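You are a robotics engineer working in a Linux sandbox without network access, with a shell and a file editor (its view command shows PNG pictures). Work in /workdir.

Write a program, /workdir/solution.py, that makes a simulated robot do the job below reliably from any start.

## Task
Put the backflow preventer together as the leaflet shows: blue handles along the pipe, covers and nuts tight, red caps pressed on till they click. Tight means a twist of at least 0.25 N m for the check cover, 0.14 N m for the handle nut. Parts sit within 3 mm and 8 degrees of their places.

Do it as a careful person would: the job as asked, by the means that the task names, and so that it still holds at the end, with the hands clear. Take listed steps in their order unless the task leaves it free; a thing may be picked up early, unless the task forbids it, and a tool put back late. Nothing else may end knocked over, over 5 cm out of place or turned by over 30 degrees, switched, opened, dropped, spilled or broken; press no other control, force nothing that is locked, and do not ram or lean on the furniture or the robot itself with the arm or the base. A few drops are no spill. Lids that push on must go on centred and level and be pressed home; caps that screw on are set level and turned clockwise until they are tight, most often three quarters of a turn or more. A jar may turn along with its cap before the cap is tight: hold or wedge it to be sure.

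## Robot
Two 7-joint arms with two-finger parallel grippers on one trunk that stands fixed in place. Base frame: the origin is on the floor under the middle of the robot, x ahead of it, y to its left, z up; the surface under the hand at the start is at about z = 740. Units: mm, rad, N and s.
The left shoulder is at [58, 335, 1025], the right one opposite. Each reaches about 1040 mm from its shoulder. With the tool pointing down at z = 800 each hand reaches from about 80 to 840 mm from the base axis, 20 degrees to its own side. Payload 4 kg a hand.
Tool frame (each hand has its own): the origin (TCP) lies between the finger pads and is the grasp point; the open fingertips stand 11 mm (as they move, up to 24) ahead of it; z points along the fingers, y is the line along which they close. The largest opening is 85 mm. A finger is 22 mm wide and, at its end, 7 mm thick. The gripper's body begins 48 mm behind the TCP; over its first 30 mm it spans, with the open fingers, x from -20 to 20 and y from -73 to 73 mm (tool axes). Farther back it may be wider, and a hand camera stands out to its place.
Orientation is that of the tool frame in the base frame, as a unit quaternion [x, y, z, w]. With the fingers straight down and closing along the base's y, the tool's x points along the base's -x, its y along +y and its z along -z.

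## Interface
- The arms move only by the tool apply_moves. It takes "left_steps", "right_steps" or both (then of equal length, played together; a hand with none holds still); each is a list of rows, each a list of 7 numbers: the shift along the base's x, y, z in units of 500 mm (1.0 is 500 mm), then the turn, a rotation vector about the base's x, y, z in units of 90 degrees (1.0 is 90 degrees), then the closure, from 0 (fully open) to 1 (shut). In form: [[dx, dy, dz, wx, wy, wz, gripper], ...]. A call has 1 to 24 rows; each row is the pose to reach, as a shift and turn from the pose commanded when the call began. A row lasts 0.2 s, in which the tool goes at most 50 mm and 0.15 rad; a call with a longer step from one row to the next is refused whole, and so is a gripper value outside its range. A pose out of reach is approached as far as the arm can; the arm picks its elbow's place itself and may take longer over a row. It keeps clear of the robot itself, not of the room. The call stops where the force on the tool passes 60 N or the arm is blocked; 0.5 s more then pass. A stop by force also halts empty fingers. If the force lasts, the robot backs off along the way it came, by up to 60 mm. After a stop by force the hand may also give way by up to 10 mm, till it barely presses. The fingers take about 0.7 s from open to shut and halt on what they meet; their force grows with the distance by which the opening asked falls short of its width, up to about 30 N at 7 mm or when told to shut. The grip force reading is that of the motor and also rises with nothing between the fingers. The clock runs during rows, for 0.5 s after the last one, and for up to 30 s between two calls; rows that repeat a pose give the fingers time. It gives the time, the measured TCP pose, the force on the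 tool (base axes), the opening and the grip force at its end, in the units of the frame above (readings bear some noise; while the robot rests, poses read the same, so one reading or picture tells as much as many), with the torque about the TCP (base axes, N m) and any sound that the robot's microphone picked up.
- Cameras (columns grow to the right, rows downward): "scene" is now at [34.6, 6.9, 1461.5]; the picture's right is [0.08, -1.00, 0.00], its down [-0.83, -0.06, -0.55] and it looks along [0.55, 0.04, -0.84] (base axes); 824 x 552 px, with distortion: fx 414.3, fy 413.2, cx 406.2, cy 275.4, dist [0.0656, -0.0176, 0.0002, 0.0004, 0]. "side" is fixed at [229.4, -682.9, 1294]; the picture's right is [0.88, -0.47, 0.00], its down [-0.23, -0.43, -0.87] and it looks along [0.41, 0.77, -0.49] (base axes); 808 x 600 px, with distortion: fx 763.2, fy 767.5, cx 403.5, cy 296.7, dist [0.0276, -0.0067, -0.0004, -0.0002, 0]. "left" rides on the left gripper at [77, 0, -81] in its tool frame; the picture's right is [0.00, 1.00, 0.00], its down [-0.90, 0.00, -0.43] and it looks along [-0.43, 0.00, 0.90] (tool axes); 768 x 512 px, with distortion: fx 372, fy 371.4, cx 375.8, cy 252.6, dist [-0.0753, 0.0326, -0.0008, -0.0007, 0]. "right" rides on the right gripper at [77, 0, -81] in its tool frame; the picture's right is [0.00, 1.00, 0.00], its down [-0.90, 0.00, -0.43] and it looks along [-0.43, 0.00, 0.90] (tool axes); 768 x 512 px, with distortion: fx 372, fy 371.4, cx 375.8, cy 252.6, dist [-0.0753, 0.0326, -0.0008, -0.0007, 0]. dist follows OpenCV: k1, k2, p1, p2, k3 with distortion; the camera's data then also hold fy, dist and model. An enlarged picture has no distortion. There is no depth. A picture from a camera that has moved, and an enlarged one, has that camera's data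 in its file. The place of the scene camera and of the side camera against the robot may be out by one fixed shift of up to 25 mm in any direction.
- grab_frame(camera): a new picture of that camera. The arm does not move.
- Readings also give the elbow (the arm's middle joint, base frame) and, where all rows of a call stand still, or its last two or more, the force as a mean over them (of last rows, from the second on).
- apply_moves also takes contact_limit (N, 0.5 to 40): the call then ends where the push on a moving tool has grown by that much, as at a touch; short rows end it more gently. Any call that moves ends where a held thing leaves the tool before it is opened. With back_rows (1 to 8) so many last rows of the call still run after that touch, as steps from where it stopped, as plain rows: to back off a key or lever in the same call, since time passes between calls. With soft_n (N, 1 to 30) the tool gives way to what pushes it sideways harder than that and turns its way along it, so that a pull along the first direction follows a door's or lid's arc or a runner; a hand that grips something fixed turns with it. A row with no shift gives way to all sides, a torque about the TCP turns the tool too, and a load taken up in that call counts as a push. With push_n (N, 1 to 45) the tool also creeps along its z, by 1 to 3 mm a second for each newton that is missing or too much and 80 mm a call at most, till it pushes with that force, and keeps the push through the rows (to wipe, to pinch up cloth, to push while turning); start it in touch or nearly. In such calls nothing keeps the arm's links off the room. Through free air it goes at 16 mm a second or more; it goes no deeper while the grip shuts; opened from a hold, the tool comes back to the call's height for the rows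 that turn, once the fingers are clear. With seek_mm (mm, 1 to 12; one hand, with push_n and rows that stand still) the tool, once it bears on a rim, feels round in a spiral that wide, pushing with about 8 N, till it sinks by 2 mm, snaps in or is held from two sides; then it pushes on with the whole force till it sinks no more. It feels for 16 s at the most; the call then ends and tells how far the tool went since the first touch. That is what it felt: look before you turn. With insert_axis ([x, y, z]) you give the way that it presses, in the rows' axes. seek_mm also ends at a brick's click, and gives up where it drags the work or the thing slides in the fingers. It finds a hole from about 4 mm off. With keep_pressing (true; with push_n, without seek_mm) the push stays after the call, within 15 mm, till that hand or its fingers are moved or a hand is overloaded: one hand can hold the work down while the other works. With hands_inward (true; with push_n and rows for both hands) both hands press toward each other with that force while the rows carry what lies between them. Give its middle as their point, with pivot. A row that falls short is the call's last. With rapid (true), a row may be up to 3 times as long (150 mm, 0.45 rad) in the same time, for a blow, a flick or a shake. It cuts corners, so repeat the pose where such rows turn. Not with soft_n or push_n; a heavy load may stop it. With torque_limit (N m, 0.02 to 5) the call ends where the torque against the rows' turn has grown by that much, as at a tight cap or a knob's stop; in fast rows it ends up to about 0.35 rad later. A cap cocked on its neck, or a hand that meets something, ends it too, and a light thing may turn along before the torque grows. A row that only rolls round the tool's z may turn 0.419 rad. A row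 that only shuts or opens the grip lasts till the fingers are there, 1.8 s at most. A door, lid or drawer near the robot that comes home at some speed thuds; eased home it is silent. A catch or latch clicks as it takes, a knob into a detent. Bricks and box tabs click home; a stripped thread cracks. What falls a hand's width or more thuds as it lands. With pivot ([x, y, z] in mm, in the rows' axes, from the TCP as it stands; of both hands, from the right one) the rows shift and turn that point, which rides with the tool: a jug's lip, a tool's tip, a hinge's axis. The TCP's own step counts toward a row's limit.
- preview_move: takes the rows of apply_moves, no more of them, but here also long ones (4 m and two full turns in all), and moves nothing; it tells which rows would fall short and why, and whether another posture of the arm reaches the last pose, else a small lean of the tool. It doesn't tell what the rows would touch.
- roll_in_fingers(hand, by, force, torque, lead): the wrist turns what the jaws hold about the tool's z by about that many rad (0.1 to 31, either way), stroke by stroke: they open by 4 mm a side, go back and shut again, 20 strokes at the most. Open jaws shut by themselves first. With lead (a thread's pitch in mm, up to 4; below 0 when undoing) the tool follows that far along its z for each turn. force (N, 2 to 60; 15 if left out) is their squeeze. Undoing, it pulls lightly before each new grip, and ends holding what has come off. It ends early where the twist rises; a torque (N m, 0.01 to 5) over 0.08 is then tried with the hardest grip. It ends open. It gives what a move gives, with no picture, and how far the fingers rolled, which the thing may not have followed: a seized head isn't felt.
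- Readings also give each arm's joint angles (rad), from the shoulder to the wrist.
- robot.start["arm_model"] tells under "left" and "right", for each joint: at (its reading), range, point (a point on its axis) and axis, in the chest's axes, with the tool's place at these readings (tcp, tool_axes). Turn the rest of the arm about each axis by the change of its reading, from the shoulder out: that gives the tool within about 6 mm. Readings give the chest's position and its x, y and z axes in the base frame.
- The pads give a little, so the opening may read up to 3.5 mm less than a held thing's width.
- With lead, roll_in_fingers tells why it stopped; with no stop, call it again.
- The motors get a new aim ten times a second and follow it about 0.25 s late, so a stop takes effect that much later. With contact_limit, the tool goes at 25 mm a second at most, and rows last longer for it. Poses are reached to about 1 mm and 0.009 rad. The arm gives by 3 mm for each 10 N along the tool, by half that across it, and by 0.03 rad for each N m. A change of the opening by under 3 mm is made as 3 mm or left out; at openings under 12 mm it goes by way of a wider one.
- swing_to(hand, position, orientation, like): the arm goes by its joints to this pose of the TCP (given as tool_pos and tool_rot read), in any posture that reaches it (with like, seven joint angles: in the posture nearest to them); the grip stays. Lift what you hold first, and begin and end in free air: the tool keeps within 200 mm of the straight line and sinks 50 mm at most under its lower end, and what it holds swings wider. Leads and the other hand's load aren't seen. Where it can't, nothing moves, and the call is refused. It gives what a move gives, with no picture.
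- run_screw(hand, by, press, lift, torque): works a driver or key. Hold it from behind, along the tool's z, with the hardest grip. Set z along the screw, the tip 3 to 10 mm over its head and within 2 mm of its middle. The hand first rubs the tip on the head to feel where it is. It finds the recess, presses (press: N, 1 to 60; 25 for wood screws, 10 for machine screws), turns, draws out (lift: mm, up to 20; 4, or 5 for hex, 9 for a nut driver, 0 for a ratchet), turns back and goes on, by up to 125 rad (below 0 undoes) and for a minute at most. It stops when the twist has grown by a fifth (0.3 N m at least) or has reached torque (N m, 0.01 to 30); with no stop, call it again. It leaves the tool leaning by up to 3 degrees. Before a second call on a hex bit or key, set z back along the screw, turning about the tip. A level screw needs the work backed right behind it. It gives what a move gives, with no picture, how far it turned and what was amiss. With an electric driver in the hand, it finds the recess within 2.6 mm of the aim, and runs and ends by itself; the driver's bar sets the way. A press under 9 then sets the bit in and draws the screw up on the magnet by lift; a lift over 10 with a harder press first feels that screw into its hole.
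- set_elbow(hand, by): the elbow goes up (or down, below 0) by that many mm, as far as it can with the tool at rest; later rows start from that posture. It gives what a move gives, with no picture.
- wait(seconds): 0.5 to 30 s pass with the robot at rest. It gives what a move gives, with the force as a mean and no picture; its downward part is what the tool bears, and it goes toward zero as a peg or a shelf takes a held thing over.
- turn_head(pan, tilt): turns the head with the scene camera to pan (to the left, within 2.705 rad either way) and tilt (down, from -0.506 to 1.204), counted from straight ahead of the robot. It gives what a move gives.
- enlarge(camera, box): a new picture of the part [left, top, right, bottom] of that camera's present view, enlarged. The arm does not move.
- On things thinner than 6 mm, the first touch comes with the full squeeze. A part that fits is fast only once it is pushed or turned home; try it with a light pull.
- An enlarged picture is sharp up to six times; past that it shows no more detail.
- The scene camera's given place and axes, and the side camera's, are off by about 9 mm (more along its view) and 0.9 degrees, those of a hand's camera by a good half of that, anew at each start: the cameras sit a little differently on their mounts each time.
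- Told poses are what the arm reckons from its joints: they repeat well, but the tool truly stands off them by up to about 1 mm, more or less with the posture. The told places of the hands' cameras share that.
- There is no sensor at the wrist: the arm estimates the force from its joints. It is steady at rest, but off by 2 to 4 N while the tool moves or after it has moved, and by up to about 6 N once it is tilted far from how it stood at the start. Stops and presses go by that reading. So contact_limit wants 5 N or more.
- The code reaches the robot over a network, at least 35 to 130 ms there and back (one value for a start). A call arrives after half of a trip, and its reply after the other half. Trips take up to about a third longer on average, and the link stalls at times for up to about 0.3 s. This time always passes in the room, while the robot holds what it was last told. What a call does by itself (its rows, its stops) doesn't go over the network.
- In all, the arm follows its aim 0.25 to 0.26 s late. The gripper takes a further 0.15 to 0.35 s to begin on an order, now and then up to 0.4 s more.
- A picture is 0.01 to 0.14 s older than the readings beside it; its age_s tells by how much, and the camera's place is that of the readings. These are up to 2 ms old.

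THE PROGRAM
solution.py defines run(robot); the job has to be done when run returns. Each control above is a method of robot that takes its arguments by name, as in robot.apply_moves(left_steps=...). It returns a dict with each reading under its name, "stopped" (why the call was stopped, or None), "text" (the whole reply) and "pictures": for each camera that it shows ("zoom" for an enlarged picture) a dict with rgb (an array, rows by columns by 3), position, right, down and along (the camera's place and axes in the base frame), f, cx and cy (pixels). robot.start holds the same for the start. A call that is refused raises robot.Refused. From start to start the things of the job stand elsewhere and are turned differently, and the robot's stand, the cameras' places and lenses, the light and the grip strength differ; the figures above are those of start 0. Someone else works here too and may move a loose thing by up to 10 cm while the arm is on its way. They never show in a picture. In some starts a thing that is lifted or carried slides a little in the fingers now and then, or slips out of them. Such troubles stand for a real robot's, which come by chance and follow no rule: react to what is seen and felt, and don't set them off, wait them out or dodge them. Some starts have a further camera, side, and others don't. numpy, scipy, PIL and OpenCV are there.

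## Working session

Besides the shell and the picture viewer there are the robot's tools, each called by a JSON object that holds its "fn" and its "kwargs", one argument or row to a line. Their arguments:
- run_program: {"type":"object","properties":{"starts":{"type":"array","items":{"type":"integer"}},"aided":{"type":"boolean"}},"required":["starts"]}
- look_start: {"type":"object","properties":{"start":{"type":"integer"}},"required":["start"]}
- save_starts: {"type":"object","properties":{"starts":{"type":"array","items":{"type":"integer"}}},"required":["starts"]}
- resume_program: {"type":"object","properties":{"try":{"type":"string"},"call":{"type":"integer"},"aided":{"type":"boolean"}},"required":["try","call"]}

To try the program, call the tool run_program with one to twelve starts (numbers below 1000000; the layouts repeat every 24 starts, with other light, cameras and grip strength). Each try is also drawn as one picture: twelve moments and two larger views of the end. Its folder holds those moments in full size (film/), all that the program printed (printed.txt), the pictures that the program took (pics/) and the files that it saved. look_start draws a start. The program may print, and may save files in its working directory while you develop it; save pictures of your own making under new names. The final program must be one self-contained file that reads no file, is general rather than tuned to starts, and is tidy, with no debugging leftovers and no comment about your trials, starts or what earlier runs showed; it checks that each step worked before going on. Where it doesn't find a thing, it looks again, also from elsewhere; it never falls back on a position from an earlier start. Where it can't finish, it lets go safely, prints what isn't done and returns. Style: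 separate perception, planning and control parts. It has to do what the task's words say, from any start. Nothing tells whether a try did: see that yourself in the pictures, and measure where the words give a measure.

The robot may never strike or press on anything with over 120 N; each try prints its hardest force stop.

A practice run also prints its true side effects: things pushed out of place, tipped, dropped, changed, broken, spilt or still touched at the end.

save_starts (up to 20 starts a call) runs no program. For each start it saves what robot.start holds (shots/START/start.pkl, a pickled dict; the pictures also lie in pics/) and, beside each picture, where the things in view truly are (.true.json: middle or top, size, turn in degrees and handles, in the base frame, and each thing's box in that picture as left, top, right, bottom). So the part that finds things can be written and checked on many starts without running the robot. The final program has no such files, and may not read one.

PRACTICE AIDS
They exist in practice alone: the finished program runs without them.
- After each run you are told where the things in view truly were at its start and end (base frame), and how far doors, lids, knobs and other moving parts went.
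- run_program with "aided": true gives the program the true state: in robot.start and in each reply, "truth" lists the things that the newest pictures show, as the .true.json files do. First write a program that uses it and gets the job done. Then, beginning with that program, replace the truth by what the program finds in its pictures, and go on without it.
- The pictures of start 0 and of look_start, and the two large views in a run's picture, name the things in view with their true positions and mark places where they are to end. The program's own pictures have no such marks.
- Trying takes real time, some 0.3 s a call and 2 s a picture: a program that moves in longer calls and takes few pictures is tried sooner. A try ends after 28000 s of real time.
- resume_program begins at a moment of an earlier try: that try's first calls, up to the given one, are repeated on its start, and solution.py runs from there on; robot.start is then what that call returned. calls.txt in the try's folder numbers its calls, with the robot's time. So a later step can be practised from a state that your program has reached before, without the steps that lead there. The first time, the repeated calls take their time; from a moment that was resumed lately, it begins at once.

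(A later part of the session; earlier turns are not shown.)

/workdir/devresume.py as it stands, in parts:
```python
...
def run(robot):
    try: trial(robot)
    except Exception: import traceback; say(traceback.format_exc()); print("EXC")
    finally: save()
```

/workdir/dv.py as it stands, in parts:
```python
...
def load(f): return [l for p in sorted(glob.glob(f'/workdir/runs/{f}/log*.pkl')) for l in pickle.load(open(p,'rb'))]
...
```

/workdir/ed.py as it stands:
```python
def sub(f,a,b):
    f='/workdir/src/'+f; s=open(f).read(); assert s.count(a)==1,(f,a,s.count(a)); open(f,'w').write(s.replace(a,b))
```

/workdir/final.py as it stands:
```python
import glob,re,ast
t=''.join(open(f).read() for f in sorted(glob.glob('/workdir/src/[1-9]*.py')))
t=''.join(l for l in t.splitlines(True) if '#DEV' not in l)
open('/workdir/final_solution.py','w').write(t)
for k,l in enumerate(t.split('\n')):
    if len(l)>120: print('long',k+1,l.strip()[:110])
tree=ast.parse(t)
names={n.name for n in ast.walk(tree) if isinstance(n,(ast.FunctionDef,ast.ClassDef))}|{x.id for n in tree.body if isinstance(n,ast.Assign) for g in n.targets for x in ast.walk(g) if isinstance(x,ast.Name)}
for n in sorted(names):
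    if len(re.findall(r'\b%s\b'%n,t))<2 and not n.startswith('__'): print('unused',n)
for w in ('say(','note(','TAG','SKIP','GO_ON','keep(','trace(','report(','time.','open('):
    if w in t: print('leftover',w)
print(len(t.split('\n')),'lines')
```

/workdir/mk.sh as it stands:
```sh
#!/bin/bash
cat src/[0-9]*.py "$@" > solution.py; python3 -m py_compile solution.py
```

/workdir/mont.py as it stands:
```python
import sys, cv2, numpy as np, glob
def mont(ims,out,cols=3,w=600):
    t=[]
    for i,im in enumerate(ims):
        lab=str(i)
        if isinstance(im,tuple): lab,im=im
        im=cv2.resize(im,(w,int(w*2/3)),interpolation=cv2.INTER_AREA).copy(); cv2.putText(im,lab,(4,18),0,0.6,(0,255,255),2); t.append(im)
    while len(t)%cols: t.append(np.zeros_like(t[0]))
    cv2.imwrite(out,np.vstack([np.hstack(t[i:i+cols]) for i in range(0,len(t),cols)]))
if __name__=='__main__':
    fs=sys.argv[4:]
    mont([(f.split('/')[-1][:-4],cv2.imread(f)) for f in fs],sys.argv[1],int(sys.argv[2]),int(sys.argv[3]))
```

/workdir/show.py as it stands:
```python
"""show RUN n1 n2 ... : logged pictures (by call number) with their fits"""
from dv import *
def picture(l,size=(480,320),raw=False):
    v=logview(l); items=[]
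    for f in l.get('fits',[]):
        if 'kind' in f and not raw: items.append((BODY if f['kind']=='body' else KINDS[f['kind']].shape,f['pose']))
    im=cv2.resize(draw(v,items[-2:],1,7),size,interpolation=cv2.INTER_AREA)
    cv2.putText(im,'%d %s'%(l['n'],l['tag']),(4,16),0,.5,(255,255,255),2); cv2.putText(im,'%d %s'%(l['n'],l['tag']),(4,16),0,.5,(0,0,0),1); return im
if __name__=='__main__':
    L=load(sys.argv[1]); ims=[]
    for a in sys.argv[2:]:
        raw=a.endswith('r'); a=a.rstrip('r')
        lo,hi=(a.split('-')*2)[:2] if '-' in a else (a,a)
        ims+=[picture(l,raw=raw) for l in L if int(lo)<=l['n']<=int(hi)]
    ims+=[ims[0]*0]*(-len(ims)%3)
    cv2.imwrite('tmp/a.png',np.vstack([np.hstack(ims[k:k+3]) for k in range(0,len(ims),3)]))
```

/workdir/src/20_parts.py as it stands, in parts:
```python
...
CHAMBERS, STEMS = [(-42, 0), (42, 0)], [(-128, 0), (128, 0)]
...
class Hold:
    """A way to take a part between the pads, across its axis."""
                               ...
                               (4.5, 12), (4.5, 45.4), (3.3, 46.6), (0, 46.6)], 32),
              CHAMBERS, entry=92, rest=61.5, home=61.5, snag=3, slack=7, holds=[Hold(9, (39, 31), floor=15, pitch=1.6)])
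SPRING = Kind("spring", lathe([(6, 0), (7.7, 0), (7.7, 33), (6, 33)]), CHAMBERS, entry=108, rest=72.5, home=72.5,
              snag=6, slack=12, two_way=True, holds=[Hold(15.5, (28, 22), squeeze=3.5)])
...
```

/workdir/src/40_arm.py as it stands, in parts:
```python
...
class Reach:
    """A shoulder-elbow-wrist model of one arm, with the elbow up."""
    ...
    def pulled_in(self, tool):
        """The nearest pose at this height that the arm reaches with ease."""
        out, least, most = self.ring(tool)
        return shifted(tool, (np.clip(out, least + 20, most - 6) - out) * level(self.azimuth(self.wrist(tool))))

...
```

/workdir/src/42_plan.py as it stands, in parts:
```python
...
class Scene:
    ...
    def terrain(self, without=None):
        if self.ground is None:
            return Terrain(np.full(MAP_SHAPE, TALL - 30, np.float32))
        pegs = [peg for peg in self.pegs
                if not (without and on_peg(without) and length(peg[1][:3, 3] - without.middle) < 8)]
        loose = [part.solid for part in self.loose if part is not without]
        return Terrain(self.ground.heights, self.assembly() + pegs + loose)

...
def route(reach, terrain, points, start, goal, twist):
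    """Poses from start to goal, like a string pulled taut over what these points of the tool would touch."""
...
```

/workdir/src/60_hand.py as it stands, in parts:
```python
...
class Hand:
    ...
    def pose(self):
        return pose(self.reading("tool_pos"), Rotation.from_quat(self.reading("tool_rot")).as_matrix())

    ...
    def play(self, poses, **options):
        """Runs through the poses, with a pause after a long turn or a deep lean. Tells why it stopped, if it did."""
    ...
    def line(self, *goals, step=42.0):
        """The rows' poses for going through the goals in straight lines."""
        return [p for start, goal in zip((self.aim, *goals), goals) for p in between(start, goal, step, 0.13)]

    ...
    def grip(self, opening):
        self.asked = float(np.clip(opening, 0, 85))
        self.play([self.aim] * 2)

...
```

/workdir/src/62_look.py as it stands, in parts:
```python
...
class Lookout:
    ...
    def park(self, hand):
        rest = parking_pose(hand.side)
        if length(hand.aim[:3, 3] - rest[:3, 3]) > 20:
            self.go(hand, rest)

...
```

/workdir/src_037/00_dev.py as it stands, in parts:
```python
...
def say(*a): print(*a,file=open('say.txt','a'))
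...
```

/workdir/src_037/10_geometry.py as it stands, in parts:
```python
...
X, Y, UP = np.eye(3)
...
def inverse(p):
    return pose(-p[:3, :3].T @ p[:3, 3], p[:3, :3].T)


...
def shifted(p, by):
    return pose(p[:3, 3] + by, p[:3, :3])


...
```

```bash
cd /workdir && python3 - <<'E'
from ed import sub
sub('20_parts.py','''              CHAMBERS, entry=92, rest=61.5, home=61.5, snag=3, slack=7, holds=[Hold(9, (39, 31), floor=15, pitch=1.6)])''','''              CHAMBERS, entry=92, rest=61.5, home=61.5, snag=3, slack=7,
              holds=[Hold(9, (39, 31), floor=15, pitch=1.6), Hold(28.8, (8,), pitch=-1)])''')
E
for r in runs/02[346]_start* runs/031_start*; do awk -v r=$r 'BEGIN{o=""} /^=====/{k=$2; if(pend){o=o" -> next "$2" "$0; pend=0}} /^SETBACK/ && /held thing left|slipped|not in the hand|swung|turned in/{o=o"\n   "substr($0,9,70); pend=1} END{if(o!="") print substr(r,6) o}' $r/say.txt | sed 's/===== [a-z]* //; s/ real.*//; s/stopped in row [0-9]* ([a-z]* hand)://; s/; the comm.* -> / -> /' | cut -c1-170; done
```

```text
023_start25
   nut Missing the nut is not in the hand -> next nut left (-128, 0) [689.67 435.42 763.36] 1423.1
   nut Missing the nut is not in the hand -> next nut left (128, 0) [354.93  89.65 743.98] 1805.3
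024_start28
   nut Setback  the held thing left the to -> next nut left (128, 0) [601. 372. 754.] 994.0
024_start42
   gasket Missing the gasket is not in the hand -> next gasket left (-42, 0) [617. 267. 761.] 706.9
026_start52
   gasket Missing the gasket has slipped from the hand -> next gasket right (-42, 0) [ 615. -100.  761.] 1484.1
026_start62
   gasket Missing the gasket has slipped from the hand -> next gasket right (-42, 0) [ 614. -200.  760.] 1583.4
   cover Setback the cover has turned in the fingers -> next cover left (42, 0) [541. 120. 761.] 2327.3
026_start64
   poppet Missing the poppet is not in the hand -> next poppet left (42, 0) [591.  72. 749.] 518.2
026_start66
   gasket Missing  the held thing left the t -> next gasket right (42, 0) [ 616. -200.  758.] 671.9
031_start70
   gasket Missing the gasket is not in the hand -> next gasket right (-42, 0) [ 664. -239.  760.] 1159.5
   cover Missing the cover is not in the hand -> next cover right (42, 0) [ 659. -311.  766.] 1946.7
031_start73
   gasket Missing  the held thing left the  -> next gasket right (-42, 0) [ 585. -151.  747.] 734.9
   gasket Missing  the held thing left the -> next gasket right (-42, 0) [445. -82. 740.] 966.6
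031_start79
   cover Missing  the held thing left the t -> next cover right (-42, 0) [ 616. -376.  758.] 1328.5
031_start83
   gasket Missing the gasket is not in the hand -> next gasket right (-42, 0) [ 662. -239.  758.] 790.0
031_start86
   cap Missing  the held thing left the too -> next cap right (86, -40) [ 736. -221.  756.] 399.2
031_start88
   spring Missing  the held thing left the  -> next spring left (42, 0) [459. 112. 744.] 699.6
031_start90
   gasket Setback the gasket has swung round in the fingers -> next gasket right (42, 0) [461. -81. 749.] 687.7
```

```bash
cd /workdir && cat > tr1.py <<'E'
class Dropper(Job):
    def __init__(s,robot):
        super().__init__(robot); s.dropped=set(); s.rng=np.random.default_rng(int(robot.start['left_tool_pos'][0]*10))
    def insert(s,hand,setting):
        kind=hand.load.kind
        if kind not in s.dropped:
            s.dropped.add(kind)
            goal=hand.reach.pulled_in(shifted(setting.target,(max(kind.entry+6,118)-kind.rest)*UP)@inverse(hand.load.pose))
            s.park(s.hands[hand is s.hands[0]])
            way=hand.line(*route(hand.reach,s.scene.terrain(),hand.points,hand.aim,goal,hand.twist))
            k=max(1,int(len(way)*s.rng.uniform(0.1,0.75))); asked=hand.asked
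            hand.play(way[:k]); say('DROP',kind.name,hand.pose[:3,3]); hand.asked=hand.hold.width+12
            hand.play(way[k:]+way[-1:]*2); hand.grip(asked)
        super().insert(hand,setting)
def trial(robot): Dropper(robot).run()
E
./mk.sh devresume.py tr1.py; python3 final.py
```

```text
2243 lines
```

{"fn": "run_program", "kwargs": {
  "starts": [137,126,141,122]
}}

```text
start 137: the program ran to its end; ended at 2812 s after 1240 calls; force stops 0; side effects: none; picture: runs/038_start137/film.png
truly, at the start (base frame, mm): backflow preventer middle [627.0, 42.0, 785.0], turned 39.0 degrees; check seat middle [455.0, 364.0, 755.0], turned 169.0 degrees; check poppet middle [518.0, 444.0, 763.0], turned 10.0 degrees; check spring middle [575.0, 285.0, 765.0], turned 49.0 degrees; cover gasket middle [665.0, 280.0, 761.0], turned -90.0 degrees; tee handle middle [685.0, 425.0, 754.0], turned -94.0 degrees; check seat middle [572.0, -210.0, 765.0], turned 108.0 degrees; check poppet middle [595.0, -270.0, 776.0], turned -90.0 degrees; check spring middle [551.0, -139.0, 747.0], turned -174.0 degrees; cover gasket middle [665.0, -200.0, 761.0], turned -90.0 degrees; tee handle middle [794.0, -282.0, 755.0], turned 166.0 degrees; check cover middle [665.0, 355.0, 768.0], turned -90.0 degrees; handle nut middle [730.0, 430.0, 760.0], turned -90.0 degrees; test cock cap middle [768.0, 378.0, 757.0], turned -88.0 degrees; check cover middle [665.0, -275.0, 769.0], turned -90.0 degrees; handle nut middle [730.0, -350.0, 761.0], turned -90.0 degrees
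truly, at the end (base frame, mm): backflow preventer middle [587.0, 47.0, 785.0], turned 40.0 degrees; check seat middle [618.0, 74.0, 817.0], turned -169.0 degrees; check poppet middle [618.0, 74.0, 825.0], turned -4.0 degrees; check spring middle [556.0, 22.0, 830.0], turned 17.0 degrees; cover gasket middle [618.0, 74.0, 825.0], turned -22.0 degrees; tee handle middle [685.0, 130.0, 813.0], turned -136.0 degrees; check seat middle [555.0, 21.0, 817.0], turned 133.0 degrees; check poppet middle [555.0, 21.0, 825.0], turned -64.0 degrees; check spring middle [619.0, 74.0, 830.0], turned 44.0 degrees; cover gasket middle [555.0, 20.0, 825.0], turned -68.0 degrees; tee handle middle [488.0, -35.0, 813.0], turned -141.0 degrees; check cover middle [619.0, 74.0, 834.0], turned 122.0 degrees; handle nut middle [685.0, 130.0, 822.0], turned -118.0 degrees; test cock cap middle [678.0, 72.0, 804.0], turned -105.0 degrees; check cover middle [554.0, 20.0, 834.0], turned -58.0 degrees; handle nut middle [489.0, -35.0, 822.0], turned 121.0 degrees
Setback at the caps: the cap is not in the hand
Setback at the seats: the seat is not in the hand
Setback at the seats: a pose was out of reach
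While clearing the left hand: a pose was out of reach
Setback at the poppets: the poppet is not in the hand
Setback at the springs: the spring is not in the hand
Setback at the springs: the spring does not go in
Setback at the gaskets: the gasket is not in the hand
Setback at the covers: the cover is not in the hand
Setback at the handles: the fingers met something beside the handle
Setback at the handles: the handle is not in the hand
Setback at the nuts: the nut is not in the hand
The backflow preventer is put together.

start 126: the program ran to its end; ended at 3500 s after 1542 calls; force stops 0; side effects: none; picture: runs/038_start126/film.png
truly, at the start (base frame, mm): backflow preventer middle [595.0, 32.0, 785.0], turned 33.0 degrees; check seat middle [418.0, 236.0, 755.0], turned -27.0 degrees; check poppet middle [473.0, 536.0, 750.0], turned -101.0 degrees; check spring middle [522.0, 310.0, 765.0], turned 161.0 degrees; cover gasket middle [615.0, 280.0, 761.0], turned -90.0 degrees; tee handle middle [697.0, 494.0, 752.0], turned 95.0 degrees; check seat middle [555.0, -214.0, 765.0], turned 177.0 degrees; check poppet middle [545.0, -270.0, 776.0], turned -90.0 degrees; check spring middle [356.0, -378.0, 756.0], turned -156.0 degrees; cover gasket middle [615.0, -200.0, 761.0], turned -90.0 degrees; tee handle middle [740.0, -235.0, 755.0], turned 168.0 degrees; check cover middle [615.0, 355.0, 768.0], turned -90.0 degrees; handle nut middle [680.0, 430.0, 760.0], turned -90.0 degrees; test cock cap middle [689.0, 282.0, 757.0], turned 67.0 degrees; check cover middle [615.0, -275.0, 769.0], turned -90.0 degrees; handle nut middle [680.0, -350.0, 761.0], turned -90.0 degrees
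truly, at the end (base frame, mm): backflow preventer middle [572.0, 45.0, 785.0], turned 33.0 degrees; check seat middle [607.0, 68.0, 817.0], turned 112.0 degrees; check poppet middle [487.0, 145.0, 750.0], turned -140.0 degrees; check spring middle [606.0, 68.0, 818.0], turned 128.0 degrees; cover gasket middle [587.0, 107.0, 752.0], turned 174.0 degrees; tee handle middle [679.0, 115.0, 813.0], turned 37.0 degrees; check seat middle [537.0, 22.0, 817.0], turned -165.0 degrees; check poppet middle [546.0, -269.0, 776.0], turned -90.0 degrees; check spring middle [537.0, 23.0, 818.0], turned -115.0 degrees; cover gasket middle [536.0, 23.0, 825.0], turned -42.0 degrees; tee handle middle [464.0, -25.0, 813.0], turned -147.0 degrees; check cover middle [607.0, 68.0, 834.0], turned -117.0 degrees; handle nut middle [679.0, 115.0, 822.0], turned -172.0 degrees; test cock cap middle [665.0, 58.0, 804.0], turned 38.0 degrees; check cover middle [536.0, 22.0, 834.0], turned -67.0 degrees; handle nut middle [464.0, -24.0, 822.0], turned -66.0 degrees
Setback at the caps: the cap is not in the hand
Setback at the seats: the seat is not in the hand
Setback at the seats: a pose was out of reach
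Setback at the poppets: the poppet is not in the hand
Setback at the poppets: the poppet does not go in
Setback at the poppets: the fingers met something beside the poppet
Setback at the springs: the spring is not in the hand
A spring does not sit right and has to be taken again.
Setback at the springs: there is no way to take the spring
A spring does not sit right and has to be taken again.
Setback at the springs: there is no way to take the spring
A spring does not sit right and has to be taken again.
Setback at the springs: there is no way to take the spring
A spring does not sit right and has to be taken again.
Setback at the springs: the fingers met something beside the spring
A spring does not sit right and has to be taken again.
Setback at the springs: there is no way to take the spring
A spring does not sit right and has to be taken again.
Setback at the springs: there is no way to take the spring
A spring does not sit right and has to be taken again.
Setback at the covers: the cover is not in the hand
Setback at the handles: the handle is not in the hand
Setback at the nuts: the nut is not where it was seen
Setback at the nuts: the nut is not where it was seen
Setback at the nuts: the nut is not where it was seen
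Setback at the nuts: the nut is not in the hand
Setback at the nuts: the nut is not where it was seen
Not fitted: 2 poppet(s), 1 spring(s)

start 141: the program ran to its end; ended at 3972 s after 1799 calls; force stops 0; side effects: none; picture: runs/038_start141/film.png
truly, at the start (base frame, mm): backflow preventer middle [570.0, -78.0, 785.0], turned 154.0 degrees; check seat middle [441.0, 140.0, 755.0], turned -106.0 degrees; check poppet middle [543.0, 157.0, 772.0], turned 148.0 degrees; check spring middle [492.0, 374.0, 756.0], turned 173.0 degrees; cover gasket middle [615.0, 180.0, 761.0], turned -90.0 degrees; tee handle middle [615.0, 330.0, 754.0], turned -90.0 degrees; check seat middle [543.0, -279.0, 765.0], turned 166.0 degrees; check poppet middle [560.0, -345.0, 773.0], turned -115.0 degrees; check spring middle [580.0, -459.0, 766.0], turned 141.0 degrees; cover gasket middle [615.0, -300.0, 761.0], turned -90.0 degrees; tee handle middle [615.0, -450.0, 755.0], turned -90.0 degrees; check cover middle [615.0, 255.0, 768.0], turned -90.0 degrees; handle nut middle [680.0, 330.0, 760.0], turned -90.0 degrees; test cock cap middle [695.0, 211.0, 757.0], turned 89.0 degrees; check cover middle [615.0, -375.0, 769.0], turned -90.0 degrees; handle nut middle [680.0, -450.0, 761.0], turned -90.0 degrees
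truly, at the end (base frame, mm): backflow preventer middle [570.0, -78.0, 785.0], turned 154.0 degrees; check seat middle [496.0, -16.0, 812.0], turned -76.0 degrees; check poppet middle [533.0, -59.0, 824.0], turned 135.0 degrees; check spring middle [609.0, -96.0, 830.0], turned -113.0 degrees; cover gasket middle [533.0, -59.0, 825.0], turned -144.0 degrees; tee handle middle [456.0, -21.0, 813.0], turned -20.0 degrees; check seat middle [608.0, -97.0, 817.0], turned -176.0 degrees; check poppet middle [609.0, -96.0, 825.0], turned -8.0 degrees; check spring middle [580.0, -459.0, 766.0], turned 141.0 degrees; cover gasket middle [609.0, -97.0, 825.0], turned -72.0 degrees; tee handle middle [685.0, -135.0, 813.0], turned 148.0 degrees; check cover middle [533.0, -59.0, 834.0], turned -140.0 degrees; handle nut middle [456.0, -21.0, 822.0], turned -141.0 degrees; test cock cap middle [588.0, -42.0, 804.0], turned 44.0 degrees; check cover middle [608.0, -97.0, 834.0], turned 159.0 degrees; handle nut middle [685.0, -135.0, 822.0], turned -80.0 degrees
Setback at the caps: the cap is not in the hand
Setback at the seats: the seat is not in the hand
Setback at the seats: the seat is not where it was seen
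Setback at the seats: the seat is not where it was seen
Setback at the seats: no seat was found
Setback at the seats: the seat is not where it was seen
Setback at the seats: the seat is not where it was seen
Setback at the seats: no seat was found
Setback at the seats: the seat is not where it was seen
Setback at the seats: the seat is not where it was seen
Setback at the seats: the seat is not where it was seen
Setback at the seats: the seat is not where it was seen
Setback at the seats: the seat is not where it was seen
Setback at the seats: the seat is not where it was seen
Setback at the seats: the seat is not where it was seen
Setback at the poppets: the poppet is not in the hand
Setback at the poppets: the poppet has moved
Setback at the springs: the spring is not in the hand
Setback at the springs: the spring does not go in
Setback at the springs: the spring is not where it was seen
Setback at the springs: there is no way to take the spring
Setback at the springs: there is no way to take the spring
Setback at the springs: there is no way to take the spring
Setback at the springs: there is no way to take the spring
Setback at the springs: there is no way to take the spring
Setback at the springs: there is no way to take the spring
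Setback at the springs: there is no way to take the spring
Setback at the springs: there is no way to take the spring
Setback at the springs: there is no way to take the spring
Setback at the springs: there is no way to take the spring
Setback at the gaskets: the gasket is not in the hand
Setback at the covers: the cover is not in the hand
Setback at the covers: the cover has moved
Setback at the covers: a pose was out of reach
Setback at the covers: the cover is not where it was seen
Setback at the handles: the handle is not in the hand
Setback at the nuts: the nut is not where it was seen
Setback at the nuts: the nut is not where it was seen
Setback at the nuts: the nut is not in the hand
Not fitted: 1 seat(s), 1 spring(s)

start 122: the program ran to its end; ended at 4500 s after 1521 calls; force stops 0; side effects: none; picture: runs/038_start122/film.png
truly, at the start (base frame, mm): backflow preventer middle [643.0, 198.0, 785.0], turned 151.0 degrees; check seat middle [483.0, 433.0, 760.0], turned 169.0 degrees; check poppet middle [435.0, 570.0, 750.0], turned 77.0 degrees; check spring middle [575.0, 643.0, 756.0], turned -81.0 degrees; cover gasket middle [613.0, 421.0, 761.0], turned -92.0 degrees; tee handle middle [617.0, 571.0, 754.0], turned -91.0 degrees; check seat middle [534.0, 7.0, 760.0], turned -47.0 degrees; check poppet middle [546.0, -68.0, 772.0], turned 68.0 degrees; check spring middle [430.0, -8.0, 756.0], turned -77.0 degrees; cover gasket middle [615.0, -50.0, 761.0], turned -90.0 degrees; tee handle middle [735.0, -117.0, 755.0], turned -139.0 degrees; check cover middle [615.0, 496.0, 768.0], turned -91.0 degrees; handle nut middle [682.0, 569.0, 760.0], turned -91.0 degrees; test cock cap middle [670.0, 529.0, 757.0], turned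 36.0 degrees; check cover middle [648.0, -130.0, 769.0], turned 12.0 degrees; handle nut middle [680.0, -200.0, 761.0], turned -90.0 degrees
truly, at the end (base frame, mm): backflow preventer middle [536.0, 163.0, 785.0], turned 152.0 degrees; check seat middle [499.0, 183.0, 817.0], turned 46.0 degrees; check poppet middle [500.0, 183.0, 825.0], turned -51.0 degrees; check spring middle [573.0, 144.0, 830.0], turned -139.0 degrees; cover gasket middle [499.0, 182.0, 825.0], turned -39.0 degrees; tee handle middle [650.0, 104.0, 813.0], turned -30.0 degrees; check seat middle [574.0, 144.0, 817.0], turned -60.0 degrees; check poppet middle [574.0, 143.0, 825.0], turned 85.0 degrees; check spring middle [499.0, 182.0, 830.0], turned 56.0 degrees; cover gasket middle [574.0, 144.0, 825.0], turned -88.0 degrees; tee handle middle [423.0, 223.0, 813.0], turned 149.0 degrees; check cover middle [573.0, 144.0, 834.0], turned -122.0 degrees; handle nut middle [650.0, 104.0, 822.0], turned -134.0 degrees; test cock cap middle [555.0, 198.0, 804.0], turned -106.0 degrees; check cover middle [499.0, 183.0, 834.0], turned 13.0 degrees; handle nut middle [423.0, 223.0, 822.0], turned 104.0 degrees
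Setback at the caps: the cap is not in the hand
Setback at the caps: stopped in row 12 (left hand): the held thing left the tool; the commanded pose is now the measured one
Setback at the seats: the seat is not in the hand
Setback at the poppets: the poppet is not in the hand
Setback at the poppets: a pose was out of reach
While clearing the left hand: a pose was out of reach
Setback at the poppets: a hand still holds a part
Setback at the springs: the spring is not in the hand
Setback at the springs: the spring does not go in
Setback at the gaskets: the gasket is not in the hand
Setback at the covers: the cover is not in the hand
Setback at the handles: the handle is not in the hand
Setback at the handles: stopped in row 4 (right hand): the held thing left the tool; the commanded pose is now the measured one
Setback at the nuts: the nut is not in the hand
Setback at the nuts: the nut is not where it was seen
A nut does not sit right and has to be taken again.
Setback at the nuts: the nut is not in the hand
A nut does not sit right and has to be taken again.
Setback at the nuts: the nut is not in the hand
The backflow preventer is put together.
```

```bash
cd /workdir; grep -E "^(=====|SETBACK|plan|DROP|lowered|Traceback)|leant|  at place" runs/038_start126/say.txt | sed 's/ real [0-9]*//; s/  */ /g' | cut -c1-150 | awk '/===== poppet/{p=1} /===== gasket/{p=0} p' | head -90
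```

```text
===== poppet left (42, 0) [476. 537. 752.] 792.9
plan (90, 39, 2) w 9 cost 7.7 lean 15 -> (42, 0) cost 57.0 drop 3.3 lean 90
DROP poppet [481.7 491.8 808.3]
SETBACK poppet Missing the poppet is not in the hand
 at place poppet [ 0.17 -0.62 -1.03] tilt 1.6 yaw -0 match 0.00 no
 at place poppet [-0.24 -0.09 36.81] tilt 175.6 yaw 149 match 0.00 no
===== poppet left (42, 0) [471. 549. 753.] 946.6
plan (90, 39, 2) w 9 cost 7.6 lean 15 -> (42, 0) cost 56.8 drop 3.3 lean 90
lowered short 25.70 [ 0.37 -0.35]
lowered short 25.90 [-0.25 -0.78]
lowered short 3.12 [1.06 1.8 ]
lowered short 26.48 [-0.64 -3.29]
lowered short 3.56 [1.03 1.85]
SETBACK poppet Setback the poppet does not go in
 at place poppet [ 0.13 0.91 -0.27] tilt 1.8 yaw 2 match 0.00 no
 at place poppet [-0.22 2.15 23.43] tilt 0.0 yaw -33 match 0.00 no
===== poppet left (42, 0) [480. 148. 755.] 1048.5
plan (100, 8, 7) w 28.8 cost 2.2 lean 5 -> [460. 160. 754.4] cost 1.0 drop 0.0 lean 10
===== poppet left (42, 0) [480. 148. 755.] 1082.8
plan (-80, 39, 2) w 9 cost 99.1 lean 29 -> (42, 0) cost 43.4 drop 3.5 lean 80
SETBACK poppet Setback the fingers met something beside the poppet
===== poppet left (42, 0) [487. 146. 751.] 1119.1
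plan (100, 8, 7) w 28.8 cost 2.2 lean 5 -> [460. 160. 754.4] cost 1.0 drop 0.0 lean 10
===== poppet left (42, 0) [480. 148. 755.] 1153.8
plan (100, 8, 7) w 28.8 cost 2.2 lean 5 -> [460. 160. 754.4] cost 1.0 drop 0.0 lean 10
===== poppet left (42, 0) [481. 148. 755.] 1192.7
plan (100, 8, 7) w 28.8 cost 2.2 lean 5 -> [460. 160. 754.4] cost 1.0 drop 0.0 lean 10
===== poppet left (42, 0) [480. 148. 755.] 1231.9
plan (100, 8, 7) w 28.8 cost 2.2 lean 5 -> [460. 160. 754.4] cost 1.0 drop 0.0 lean 10
===== poppet left (42, 0) [480. 148. 755.] 1271.2
plan (100, 8, 7) w 28.8 cost 2.2 lean 5 -> [460. 160. 754.4] cost 1.0 drop 0.0 lean 10
===== poppet left (42, 0) [480. 149. 755.] 1310.4
plan (100, 8, 7) w 28.8 cost 2.2 lean 5 -> [460. 160. 754.4] cost 1.0 drop 0.0 lean 10
===== poppet left (42, 0) [480. 148. 755.] 1349.6
plan (100, 8, 7) w 28.8 cost 2.2 lean 5 -> [460. 160. 754.4] cost 1.0 drop 0.0 lean 10
===== poppet left (42, 0) [480. 148. 755.] 1388.7
plan (100, 8, 7) w 28.8 cost 2.2 lean 5 -> [460. 160. 754.4] cost 1.0 drop 0.0 lean 10
===== poppet left (42, 0) [480. 149. 755.] 1428.3
plan (100, 8, 7) w 28.8 cost 2.2 lean 5 -> [460. 160. 754.4] cost 1.0 drop 0.0 lean 10
===== poppet left (42, 0) [481. 148. 755.] 1467.5
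plan (100, 8, 7) w 28.8 cost 2.2 lean 5 -> [460. 160. 754.4] cost 1.0 drop 0.0 lean 10
===== spring right (-42, 0) [ 357. -376. 762.] 1506.6
plan (0, 28, 7) w 15.5 cost 0.0 lean 0 -> (-42, 0) cost 0.0 drop 0.0 lean 0
DROP spring [ 369.5 -348.7 816.3]
SETBACK spring Missing the spring is not in the hand
 at place spring [-0.2 -0.18 0.55] tilt 1.5 yaw -3 match 0.10 no
 at place spring [14.27 0.34 -1.79] tilt 44.2 yaw -36 match 0.25 no
===== spring right (-42, 0) [ 390. -302. 755.] 1613.7
plan (0, 28, 7) w 15.5 cost 0.1 lean 0 -> (-42, 0) cost 0.0 drop 0.0 lean 0
lowered short -0.68 [ 0.18 -0.17]
 at place spring [0.16 0.47 0.5 ] tilt 0.8 yaw 1 match 0.37 HOME
 at place spring [0.03 0.17 1.31] tilt 1.5 yaw -1 match 0.37 HOME
 at place spring [ 0.27 0.22 -11.99] tilt 0.0 yaw -31 match 0.67 no
===== spring left (-42, 0) [536. 23. 817.] 1661.8
SETBACK spring Setback there is no way to take the spring
 at place spring [ 0.11 -0.01 -1.25] tilt 0.2 yaw 0 match 0.39 HOME
 at place spring [-0.08 -0.07 0.57] tilt 0.5 yaw 3 match 0.32 no
 at place spring [ 1.36 0.32 -13.2 ] tilt 0.0 yaw -32 match 0.63 no
===== spring right (-42, 0) [537. 23. 816.] 1684.2
SETBACK spring Setback there is no way to take the spring
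 at place spring [ 0. 0.26 -1.37] tilt 0.7 yaw 3 match 0.37 HOME
 at place spring [0.58 0.07 1.19] tilt 0.7 yaw 0 match 0.34 no
 at place spring [ 0.89 0.32 -11.97] tilt 0.0 yaw -31 match 0.56 no
===== spring left (-42, 0) [537. 23. 817.] 1711.9
SETBACK spring Setback there is no way to take the spring
 at place spring [ 0.55 0.21 -0.19] tilt 0.6 yaw 3 match 0.34 no
 at place spring [ 0.64 0.3 -0.24] tilt 0.3 yaw 7 match 0.38 HOME
 at place spring [ 18.61 -17.56 16.79] tilt 101.0 yaw 158 match 0.31 no
===== spring left (42, 0) [524. 314. 762.] 1751.5
plan (0, 28, 7) w 15.5 cost 0.0 lean 1 -> (42, 0) cost 0.0 drop 0.0 lean 0
lowered short 2.88 [-0.14 -0.04]
 at place spring [-0.02 -0.17 -0.64] tilt 2.4 yaw 1 match 0.23 no
 at place spring [-0.07 0.02 0.25] tilt 1.1 yaw 0 match 0.23 no
 at place spring [-0.81 0.3 -8.49] tilt 14.9 yaw -34 match 0.76 no
===== spring left (42, 0) [610. 66. 819.] 1815.4
plan (10, 28, 2) w 15.5 cost 84.0 lean 5 -> (42, 0) cost 0.6 drop 0.0 lean 10
SETBACK spring Setback the fingers met something beside the spring
 at place spring [-0.69 0.02 -2.53] tilt 0.6 yaw 6 match 0.39 HOME
 at place spring [-1.09 0.11 0.89] tilt 1.3 yaw 1 match 0.34 no
 at place spring [ -1.13 0.37 -12.27] tilt 0.0 yaw -32 match 0.60 no
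===== spring left (42, 0) [606. 69. 816.] 1858.8
SETBACK spring Setback there is no way to take the spring
 at place spring [-0.4 -0.07 -1.21] tilt 0.8 yaw 2 match 0.41 HOME
 at place spring [-0.21 0.23 -0.39] tilt 0.9 yaw 0 match 0.35 no
 at place spring [ -0.34 0.34 -12.73] tilt 0.0 yaw -34 match 0.60 no
===== spring right (42, 0) [607. 69. 816.] 1875.7
SETBACK spring Setback there is no way to take the spring
 at place spring [-1.2 0.42 -1.42] tilt 1.3 yaw -1 match 0.33 no
 at place spring [-1.28 0.3 -0.02] tilt 0.9 yaw 0 match 0.39 HOME
 at place spring [ -1.53 0.28 -11.67] tilt 0.0 yaw -28 match 0.59 no
```

```bash
cd /workdir && for s in 137 126 141 122; do echo == $s; grep -c leant runs/038_start$s/say.txt; grep -E "^(DROP|=====)" runs/038_start$s/say.txt | grep -A2 DROP | grep -v "^--" | sed 's/ real [0-9]*//; s/=====//; s/  */ /g; s/ (.*)//; s/\] [0-9.]*$/]/' | tr '\n' ' ' | sed 's/DROP/\nDROP/g' | cut -c1-150; echo; done
```

```text
== 137
0

DROP cap [660.6 -84.8 850.7]  cap right [626. -10. 755.]  cap right [ 422. -152. 751.] 
DROP seat [470.3 336.8 818.8]  seat left [525. 336. 759.]  seat left [452. 232. 757.] 
DROP poppet [527.5 413.6 834.1]  poppet right [ 595. -266. 768.]  poppet left [601. 493. 751.] 
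DROP spring [581.5 255.7 834.8]  spring right [ 553. -138. 744.]  spring left [425. 120. 763.] 
DROP gasket [630. 219. 834.8]  gasket left [585. 154. 742.]  gasket right [ 665. -200. 759.] 
DROP cover [639.8 197.6 891.4]  cover left [517. 101. 765.]  cover left [422. 150. 771.] 
DROP handle [684.9 386.2 816.2]  handle left [684. 380. 755.]  handle right [ 793. -280. 754.] 
DROP nut [ 569.2 -140.3 861. ]  nut right [ 599. -143. 745.]  nut right [ 460. -200. 746.] 

== 126
0

DROP cap [ 598. -257. 850.]  cap right [ 539. -169. 757.]  cap right [340. -76. 753.] 
DROP seat [536.2 131. 872.2]  seat left [467. 196. 757.]  seat left [315. 0. 763.] 
DROP poppet [481.7 491.8 808.3]  poppet left [471. 549. 753.]  poppet left [480. 148. 755.] 
DROP spring [ 369.5 -348.7 816.3]  spring right [ 390. -302. 755.]  spring left [536. 23. 817.] 
DROP gasket [589.6 140.2 878.2]  gasket right [ 616. -197. 759.]  cover left [616. 358. 767.] 
DROP cover [612.4 261. 860. ]  cover right [ 615. -271. 767.]  cover left [609. 181. 757.] 
DROP handle [691.6 371.4 836.1]  handle left [683. 317. 752.]  handle right [ 739. -232. 753.] 
DROP nut [637.3 341.4 829. ]  nut right [ 680. -349. 758.]  nut left [743. 287. 761.] 

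== 141
0

DROP cap [632. 62.4 852.7]  cap left [649. 76. 749.]  cap right [ 732. -262. 756.] 
DROP seat [493.6 25.8 881.5]  seat right [ 544. -279. 764.]  seat right [ 591. -472. 767.] 
DROP poppet [ 592.6 -188.1 890.5]  poppet left [544. 157. 771.]  poppet right [ 599. -137. 770.] 
DROP spring [513.2 148.9 872. ]  spring left [509. 129. 755.]  spring right [ 380. -160. 763.] 
DROP gasket [ 600.6 -271.8 813.7]  gasket right [ 604. -232. 738.]  gasket left [616. 179. 762.] 
DROP cover [ 610.1 -179.4 906. ]  cover right [ 485. -186. 762.]  cover right [ 485. -185. 764.] 
DROP handle [509.1 95.2 857.1]  handle left [495. 62. 746.]  handle right [ 616. -451. 747.] 
DROP nut [644.2 273.3 822.5]  nut left [632. 253. 754.]  nut right [ 681. -449. 762.] 

== 122
0

DROP cap [617.8 377.9 854.7]  cap left [586. 214. 750.]  cap left [294. 48. 749.] 
DROP seat [526.7 276.7 866.3]  seat left [570. 272. 757.]  seat left [534. 7. 760.] 
DROP poppet [468.4 424. 834.4]  poppet left [528. 294. 752.]  poppet right [ 381. -120. 765.] 
DROP spring [534. 99.2 895.3]  spring left [473. 28. 747.]  spring left [384. 82. 760.] 
DROP gasket [578. 344.7 845.7]  gasket left [577. 303. 741.]  gasket left [615. -50. 762.] 
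DROP cover [607.1 431.5 851.3]  cover left [600. 401. 776.]  cover right [ 647. -129. 769.] 
DROP handle [622.4 487.9 814.8]  handle left [641. 446. 764.]  handle left [420. 37. 750.] 
DROP nut [610.8 -86.4 838.2]  nut left [679. 566. 773.]  nut left [756. 519. 760.] 
```

```bash
cd /workdir && awk '/DROP gasket/{p=1} /===== gasket right/{if(p)exit} p' runs/038_start126/say.txt | cut -c1-210; grep -n -B12 "plan (100, 8, 7)" runs/038_start126/say.txt | grep -E "inspect|\.[0-9]+ " | head -12 | cut -c1-170
```

```text
DROP gasket [589.6 140.2 878.2]
  .989 1943.5  left_st=8 [589.9, 96.3, 874.9] F[-2.1, 2.3, 1.1] T0.16 o21.2/0.1 e1349 q[0.6, -1.5, 0.9, 0.5]
  .990 1944.9  left_st=2 [589.8, 96.5, 874.7] F[-1.4, 2.6, 0.3] T0.04 o7.2/35.7 e1349 q[0.6, -1.5, 0.9, 0.5]
  .991 1946.7  left_st=6 [590.3, 95.5, 875.4] F[-0.2, 2.3, 0.8] T0.04 o7.2/36.6 e1349 q[0.6, -1.5, 0.9, 0.5]
body [0.28 0.19 0.11] [ 0.15 -0.06  0.09] z 739.59 seen 0.60 match 0.69
  .993 1948.0  left_st=3 [589.8, 95.8, 870.8] F[0.1, 2.1, -0.4] T0.02 o7.2/35.8 e1345 q[0.6, -1.5, 0.9, 0.5]
load gasket shift [-0.05  0.05 -0.25] turn [2.8 1.5 1.7] match 0.56
body [-0.11  0.12 -0.02] [ 0.29 -0.12  0.04] z 739.57 seen 0.56 match 0.73
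correct [0.42 0.17 0.46] [-0.1   0.   -0.04]
  .996 1949.5  left_st=3 [590.9, 95.9, 871.9] F[-0.7, 2.4, -0.6] T-0.01 o7.2/35.4 e1345 q[0.6, -1.5, 0.9, 0.5]
  .997 1952.8  contact=6.0 left_st=14 [591.0, 96.2, 849.5] F[-2.9, 0.5, 2.3] T0.28 o7.2/35.6 e1333 q[0.6, -1.6, 0.9, 0.5]
lowered short 1.95 [ 0.81 -0.27]
  .998 1954.2  left_st=2 [590.8, 96.1, 847.4] F[-2.2, 0.6, -0.7] T0.25 o17.3/0.0 e1332 q[0.6, -1.6, 0.9, 0.5]
  .999 1956.0  left_st=6 [581.3, 113.0, 870.8] F[-2.3, 1.6, -0.5] T0.1 o17.3/0.1 e1349 q[0.6, -1.5, 0.9, 0.5]
cling match 0.61 colour 0.81
  .1001 1957.3  left_st=3 [581.4, 107.7, 865.3] F[-1.9, 2.5, 0.0] T0.23 o17.3/0.0 e1347 q[0.6, -1.5, 0.9, 0.5]
  .1002 1961.0  contact=8 left_st=16 [581.3, 108.2, 837.9] F[-3.4, 4.9, 3.8] T0.16 o16.7/0.1 e1329 q[0.6, -1.6, 0.9, 0.6]
  .1003 1963.0  left_st=7 [569.2, 128.8, 868.4] F[-1.5, 1.5, 0.0] T0.03 o17.3/0.1 e1352 q[0.6, -1.5, 0.9, 0.6]
cling match 0.27 colour 0.16
  .1005 1964.7  left_st=2 [569.1, 128.7, 868.2] F[-1.4, 1.4, 0.0] T0.03 o60.5/0.1 e1352 q[0.6, -1.5, 0.9, 0.6]
  at place gasket [-0.11 -0.07 -2.86] tilt 1.6 yaw -2 match 0.39 no
  .1007 1968.9  left_st=17 [601.1, 80.3, 925.4] F[-0.8, 1.3, -0.8] T0.08 o60.5/0.1 e1305 q[0.7, -0.5, 1.4, 0.9]
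  .1009 1974.2  left_st=23 [608.8, 77.3, 925.9] F[-1.9, -0.4, 1.0] T0.11 o60.5/0.0 e1270 q[1.1, -1.0, 1.5, -1.2]
inspect gasket [608.38  67.56 828.  ] moved [ 1.   -1.66  0.38] foot 818.8 tilt 19.2 match 0.05 out 0.04
  .1011 1979.8  left_st=23 [602.4, 70.3, 925.7] F[-2.0, -0.5, 0.2] T0.07 o60.5/0.1 e1328 q[0.7, -0.5, 1.1, 1.2]
  .1012 1983.4  left_st=15 [599.1, 66.2, 925.7] F[-2.2, 0.0, 0.0] T-0.01 o60.5/0.1 e1346 q[0.4, -0.1, 1.0, 2.4]
inspect gasket [604.46  68.05 825.41] moved [-2.91 -1.16 -2.21] foot 823.5 tilt 0.0 match 0.00 out 0.00
  at place gasket [-0.64 -0.59 -1.39] tilt 0.3 yaw -1 match 0.36 HOME
  at place gasket [-3.09  0.57  0.79] tilt 0.0 yaw -36 match 0.00 no
548-inspect poppet [607.55  67.73 822.97] moved [-0.62  1.27 -1.32] foot 801.0 tilt 49.8 match 0.00 out 0.00
549-  .568 1044.9  left_st=23 [603.3, 66.9, 922.9] F[-2.4, 1.5, 1.2] T0.02 o17.3/0.0 e1337 q[0.5, -0.3, 1.1, 1.1]
550-  .569 1048.5  left_st=15 [600.6, 63.4, 922.3] F[-1.6, -0.3, -1.0] T-0.06 o17.3/0.1 e1347 q[0.2, 0.1, 1.0, 2.3]
551-inspect poppet [606.84  68.14 844.72] moved [-1.34  1.69 20.43] foot 821.4 tilt 0.0 match 0.00 out 0.00
552-  at place poppet [ 0.13  0.91 -0.27] tilt 1.8 yaw 2 match 0.00 no
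553-  at place poppet [-0.22  2.15 23.43] tilt 0.0 yaw -33 match 0.00 no
554-===== poppet left (42, 0) [480. 148. 755.] 1048.5 real 1121
555-  .571 1051.3  left_st=7 [489.8, 155.9, 853.3] F[-2.8, 1.3, -0.5] T-0.02 o40.3/0.1 e1374 q[0.2, -0.1, 0.8, 2.2]
556-  .573 1056.6  left_st=23 [488.9, 147.7, 853.6] F[-1.6, 0.6, 0.8] T0.07 o40.3/0.1 e1312 q[0.8, -0.6, 1.3, 0.1]
557-inspect poppet [485.4  143.08 750.53] moved [ 5.36 -4.7  -4.88] foot 740.0 tilt 104.8 match 0.59 out 0.68
558-  .575 1061.1  left_st=17 [478.4, 156.5, 853.5] F[-0.1, 1.0, -0.8] T-0.14 o40.3/0.2 e1323 q[1.1, -1.1, 1.1, -1.1]
559-inspect poppet [485.32 143.16 750.51] moved [ 5.29 -4.62 -4.89] foot 740.0 tilt 104.9 match 0.60 out 0.74
```

```bash
cd /workdir && for s in 137 126 141 122; do echo == $s; grep -n -E "out of reach|^plan" runs/038_start$s/say.txt | grep -B1 "out of reach" | grep -v SETBACK | sed 's/hand out of reach, approached as far as the arm can//; s/F\[.*\] T[-0-9.]*//' | cut -c1-250; done
```

```text
== 137
118:plan (150, 8, 2) w 16.8 cost 17.5 lean 12 -> [ 420.  -160.   748.4] cost 28.1 drop 2.9 lean 60
129:  .176 319.3 set_e hand=right by=118.35 [417.0, -170.9, 787.4]  o16.8/27.9 e1116 q[-0.9, -1.1, 0.1, 3.0] right : row 1
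--
329:plan (60, 27, 2) w 36 cost 10.9 lean 30 -> [460. 200. 740.] cost 23.6 drop 0.0 lean 60
339:  .370 650.9 set_e hand=left by=113.82 [445.1, 191.3, 791.6]  o36.0/34.3 e1126 q[1.0, 1.3, 0.0, -3.1] left : row 1
342:  .373 655.8  left_st=6 [433.3, 183.5, 786.7]  o44.7/0.1 e1140 q[0.9, 1.2, 0.1, -3.0] left : row 3 (row 3: the arm would meet the robot's body; short by 6.0 mm and 0.0 rad)
345:  .375 658.0  left_st=6 [433.3, 183.5, 786.7]  o52.8/0.0 e1140 q[0.9, 1.2, 0.1, -3.0] left : row 1 (row 1: the arm would meet the robot's body; short by 7.0 mm and 0.0 rad)
346:  .376 658.8  left_st=5 [433.0, 184.4, 788.5]  o52.8/0.0 e1141 q[1.0, 1.2, 0.1, -3.0] left : row 1 (row 1: the arm would meet the robot's body; short by 33.0 mm and 0.0 rad)
--
898:plan (90, 9, 7) w 54 cost 11.7 lean 39 -> [420.   160.   754.55] cost 21.3 drop 0.0 lean 57
910:  .926 1694.1 set_e hand=left by=119.88 [418.6, 165.3, 784.5]  o53.6/34.4 e1115 q[-1.0, -1.3, -0.0, 3.1] left : row 1
== 126
118:plan (90, 8, 7) w 16.8 cost 12.0 lean 0 -> [340.   -80.   743.92] cost 31.2 drop 2.8 lean 62
130:  .177 326.3 set_e hand=right by=127.14 [342.0, -92.8, 787.3]  o16.7/31.4 e1092 q[-1.0, -0.9, 0.0, 2.8] right : row 1
--
303:plan (140, 16, 7) w 36 cost 15.7 lean 40 -> [340. 120. 758.] cost 23.0 drop 0.0 lean 50
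314:  .350 631.5 set_e hand=left by=102.46 [338.6, 115.3, 779.1]  o36.0/34.5 e1189 q[-1.0, 2.4, 0.1, -0.7] left : row 1
317:  .353 642.2  left_st=23 [359.1, 115.2, 836.9]  o36.0/33.6 e1260 q[-1.0, 3.1, -0.1, 3.0] left : row 16 (row 16: joint 5, 7 at its end (1 is at the shoulder); short by 4.0 mm and 0.105 rad)
320:  .355 646.0  left_st=6 [308.9, 8.8, 794.2]  o36.0/33.8 e1329 q[0.3, 1.7, 0.5, 3.1] left : row 2 (row 2: joint 7 at its end (1 is at the shoulder); short by 12.0 mm and 0.105 rad)
321:  .356 646.8  left_st=4 [308.9, 9.1, 794.1]  o36.0/33.9 e1329 q[0.3, 1.8, 0.5, 3.1] left : row 1 (row 1: the arm would meet the robot's body; short by 41.0 mm and 0.0 rad)
--
410:plan (90, 39, 2) w 9 cost 7.7 lean 15 -> (42, 0) cost 57.0 drop 3.3 lean 90
428:  .454 853.9  left_st=9 [600.4, 88.0, 912.2]  o0.0/31.5 e1315 q[0.0, -1.6, 1.1, -3.1] left : row 2 (row 2: joint 7 at its end (1 is at the shoulder); short by 0.0 mm and 0.07 rad)
429:  .455 854.6  left_st=2 [600.5, 88.2, 914.7]  o0.0/31.3 e1316 q[0.0, -1.6, 1.1, -3.1] left : row 1 (row 1: joint 7 at its end (1 is at the shoulder); short by 21.0 mm and 0.0 rad)
== 141
1261:plan (100, 9, 7) w 54 cost 4.1 lean 17 -> [300.   -80.   754.61] cost 36.8 drop 0.0 lean 67
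1273:  .1388 2664.1  right_s=11 [286.8, -51.4, 938.1]  o53.7/37.4 e1364 q[-0.3, -1.8, -1.4, 0.1] right : row 2 (row 2: the arm would meet the robot's body; short by 15.0 mm and 0.0 rad)
== 122
433:plan (80, 8, 3.5) w 28.8 cost 10.8 lean 29 -> [300.   -40.   741.22] cost 40.4 drop 3.2 lean 70
445:  .489 873.5 set_e hand=left by=72.1 [303.2, -16.6, 796.5]  o28.3/27.5 e1123 q[-0.7, 1.9, 2.0, -3.1] left : row 1
446:  .490 875.0  left_st=6 [300.5, -20.3, 795.1]  o28.3/27.3 e1110 q[-0.8, 1.9, 2.0, -3.1] left : row 1 (row 1: joint 6, 7 at its end (1 is at the shoulder); short by 9.0 mm and 0.087 rad)
448:  .492 878.4  left_st=10 [291.6, -32.7, 859.0]  o28.3/27.1 e1173 q[-0.9, 1.8, 2.1, -3.1] left : row 4 (row 4: joint 6, 7 at its end (1 is at the shoulder); short by 18.0 mm and 0.017 rad)
450:  .493 879.2  left_st=8 [290.9, -34.2, 859.2]  o28.3/26.5 e1173 q[-0.9, 1.8, 2.0, -3.1] left : row 1 (row 1: the arm would meet the robot's body; short by 31.0 mm and 0.017 rad)
452:  .495 881.3  left_st=10 [290.3, -40.4, 944.6]  o28.3/26.4 e1313 q[-0.8, 1.7, 1.8, -2.9] left : row 1 (row 1: the arm would meet the robot's body; short by 16.0 mm and 0.0 rad)
```

```bash
cd /workdir && rm -f tmp/a.png; python3 show.py 038_start126 1000r 1004r 1006 1008 1010 1013; python3 - <<'E'
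from dv import *
st=pickle.load(open('shots/0/start.pkl','rb'))
r=Reach(st['arm_model']['left'],np.array(st['chest position'])); print(r.hand,r.upper,r.fore,r.shoulder)
E
sed -n '372,374p' runs/038_start137/calls.txt | cut -c1-300
for r in runs/031_start* runs/038_start*; do echo -n "$(basename $r): "; grep "at place gasket" $r/say.txt | awk '{printf "%s%s ", $(NF-1), ($NF=="HOME"?"H":"")}'; echo; done
```

```text
309.5008077533886 420.733811334435 314.4904768033525 [  58.3  335.1 1024.7]
372 654.7 s apply_moves
373 655.8 s apply_moves
374 657.2 s apply_moves
031_start70: 0.00 0.00 0.00 0.00 0.00 0.66H 0.80H 0.80H 
031_start73: 0.61H 0.76H 0.76H 0.00 0.00 0.00 0.00 0.00 0.00 0.00 0.29 0.48 0.63 0.73H 0.70H 0.73H 
031_start76: 0.60H 0.71H 0.72H 0.68H 0.67H 0.66H 
031_start79: 0.60H 0.69H 0.70H 0.64H 0.64H 0.64H 
031_start83: 0.33 0.68 0.49 0.76H 0.77H 0.78H 0.65H 0.76H 0.76H 
031_start86: 0.71H 0.75H 0.76H 0.68H 0.76H 0.76H 
031_start88: 0.69H 0.76H 0.77H 0.67H 0.68H 0.67H 
031_start90: 0.70H 0.71H 0.70H 0.40H 0.40 0.59 0.60H 0.62H 0.68H 
038_start122: 0.00 0.00 0.75H 0.71H 0.71H 0.70H 0.74H 0.74H 
038_start126: 0.39 0.36H 0.00 0.67H 0.71H 0.71H 
038_start137: 0.00 0.00 0.76H 0.72H 0.70H 0.64H 0.74H 0.74H 
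038_start141: 0.00 0.00 0.40H 0.44 0.58 0.65H 0.65H 0.67H 0.52H 0.62H 0.62H 
```

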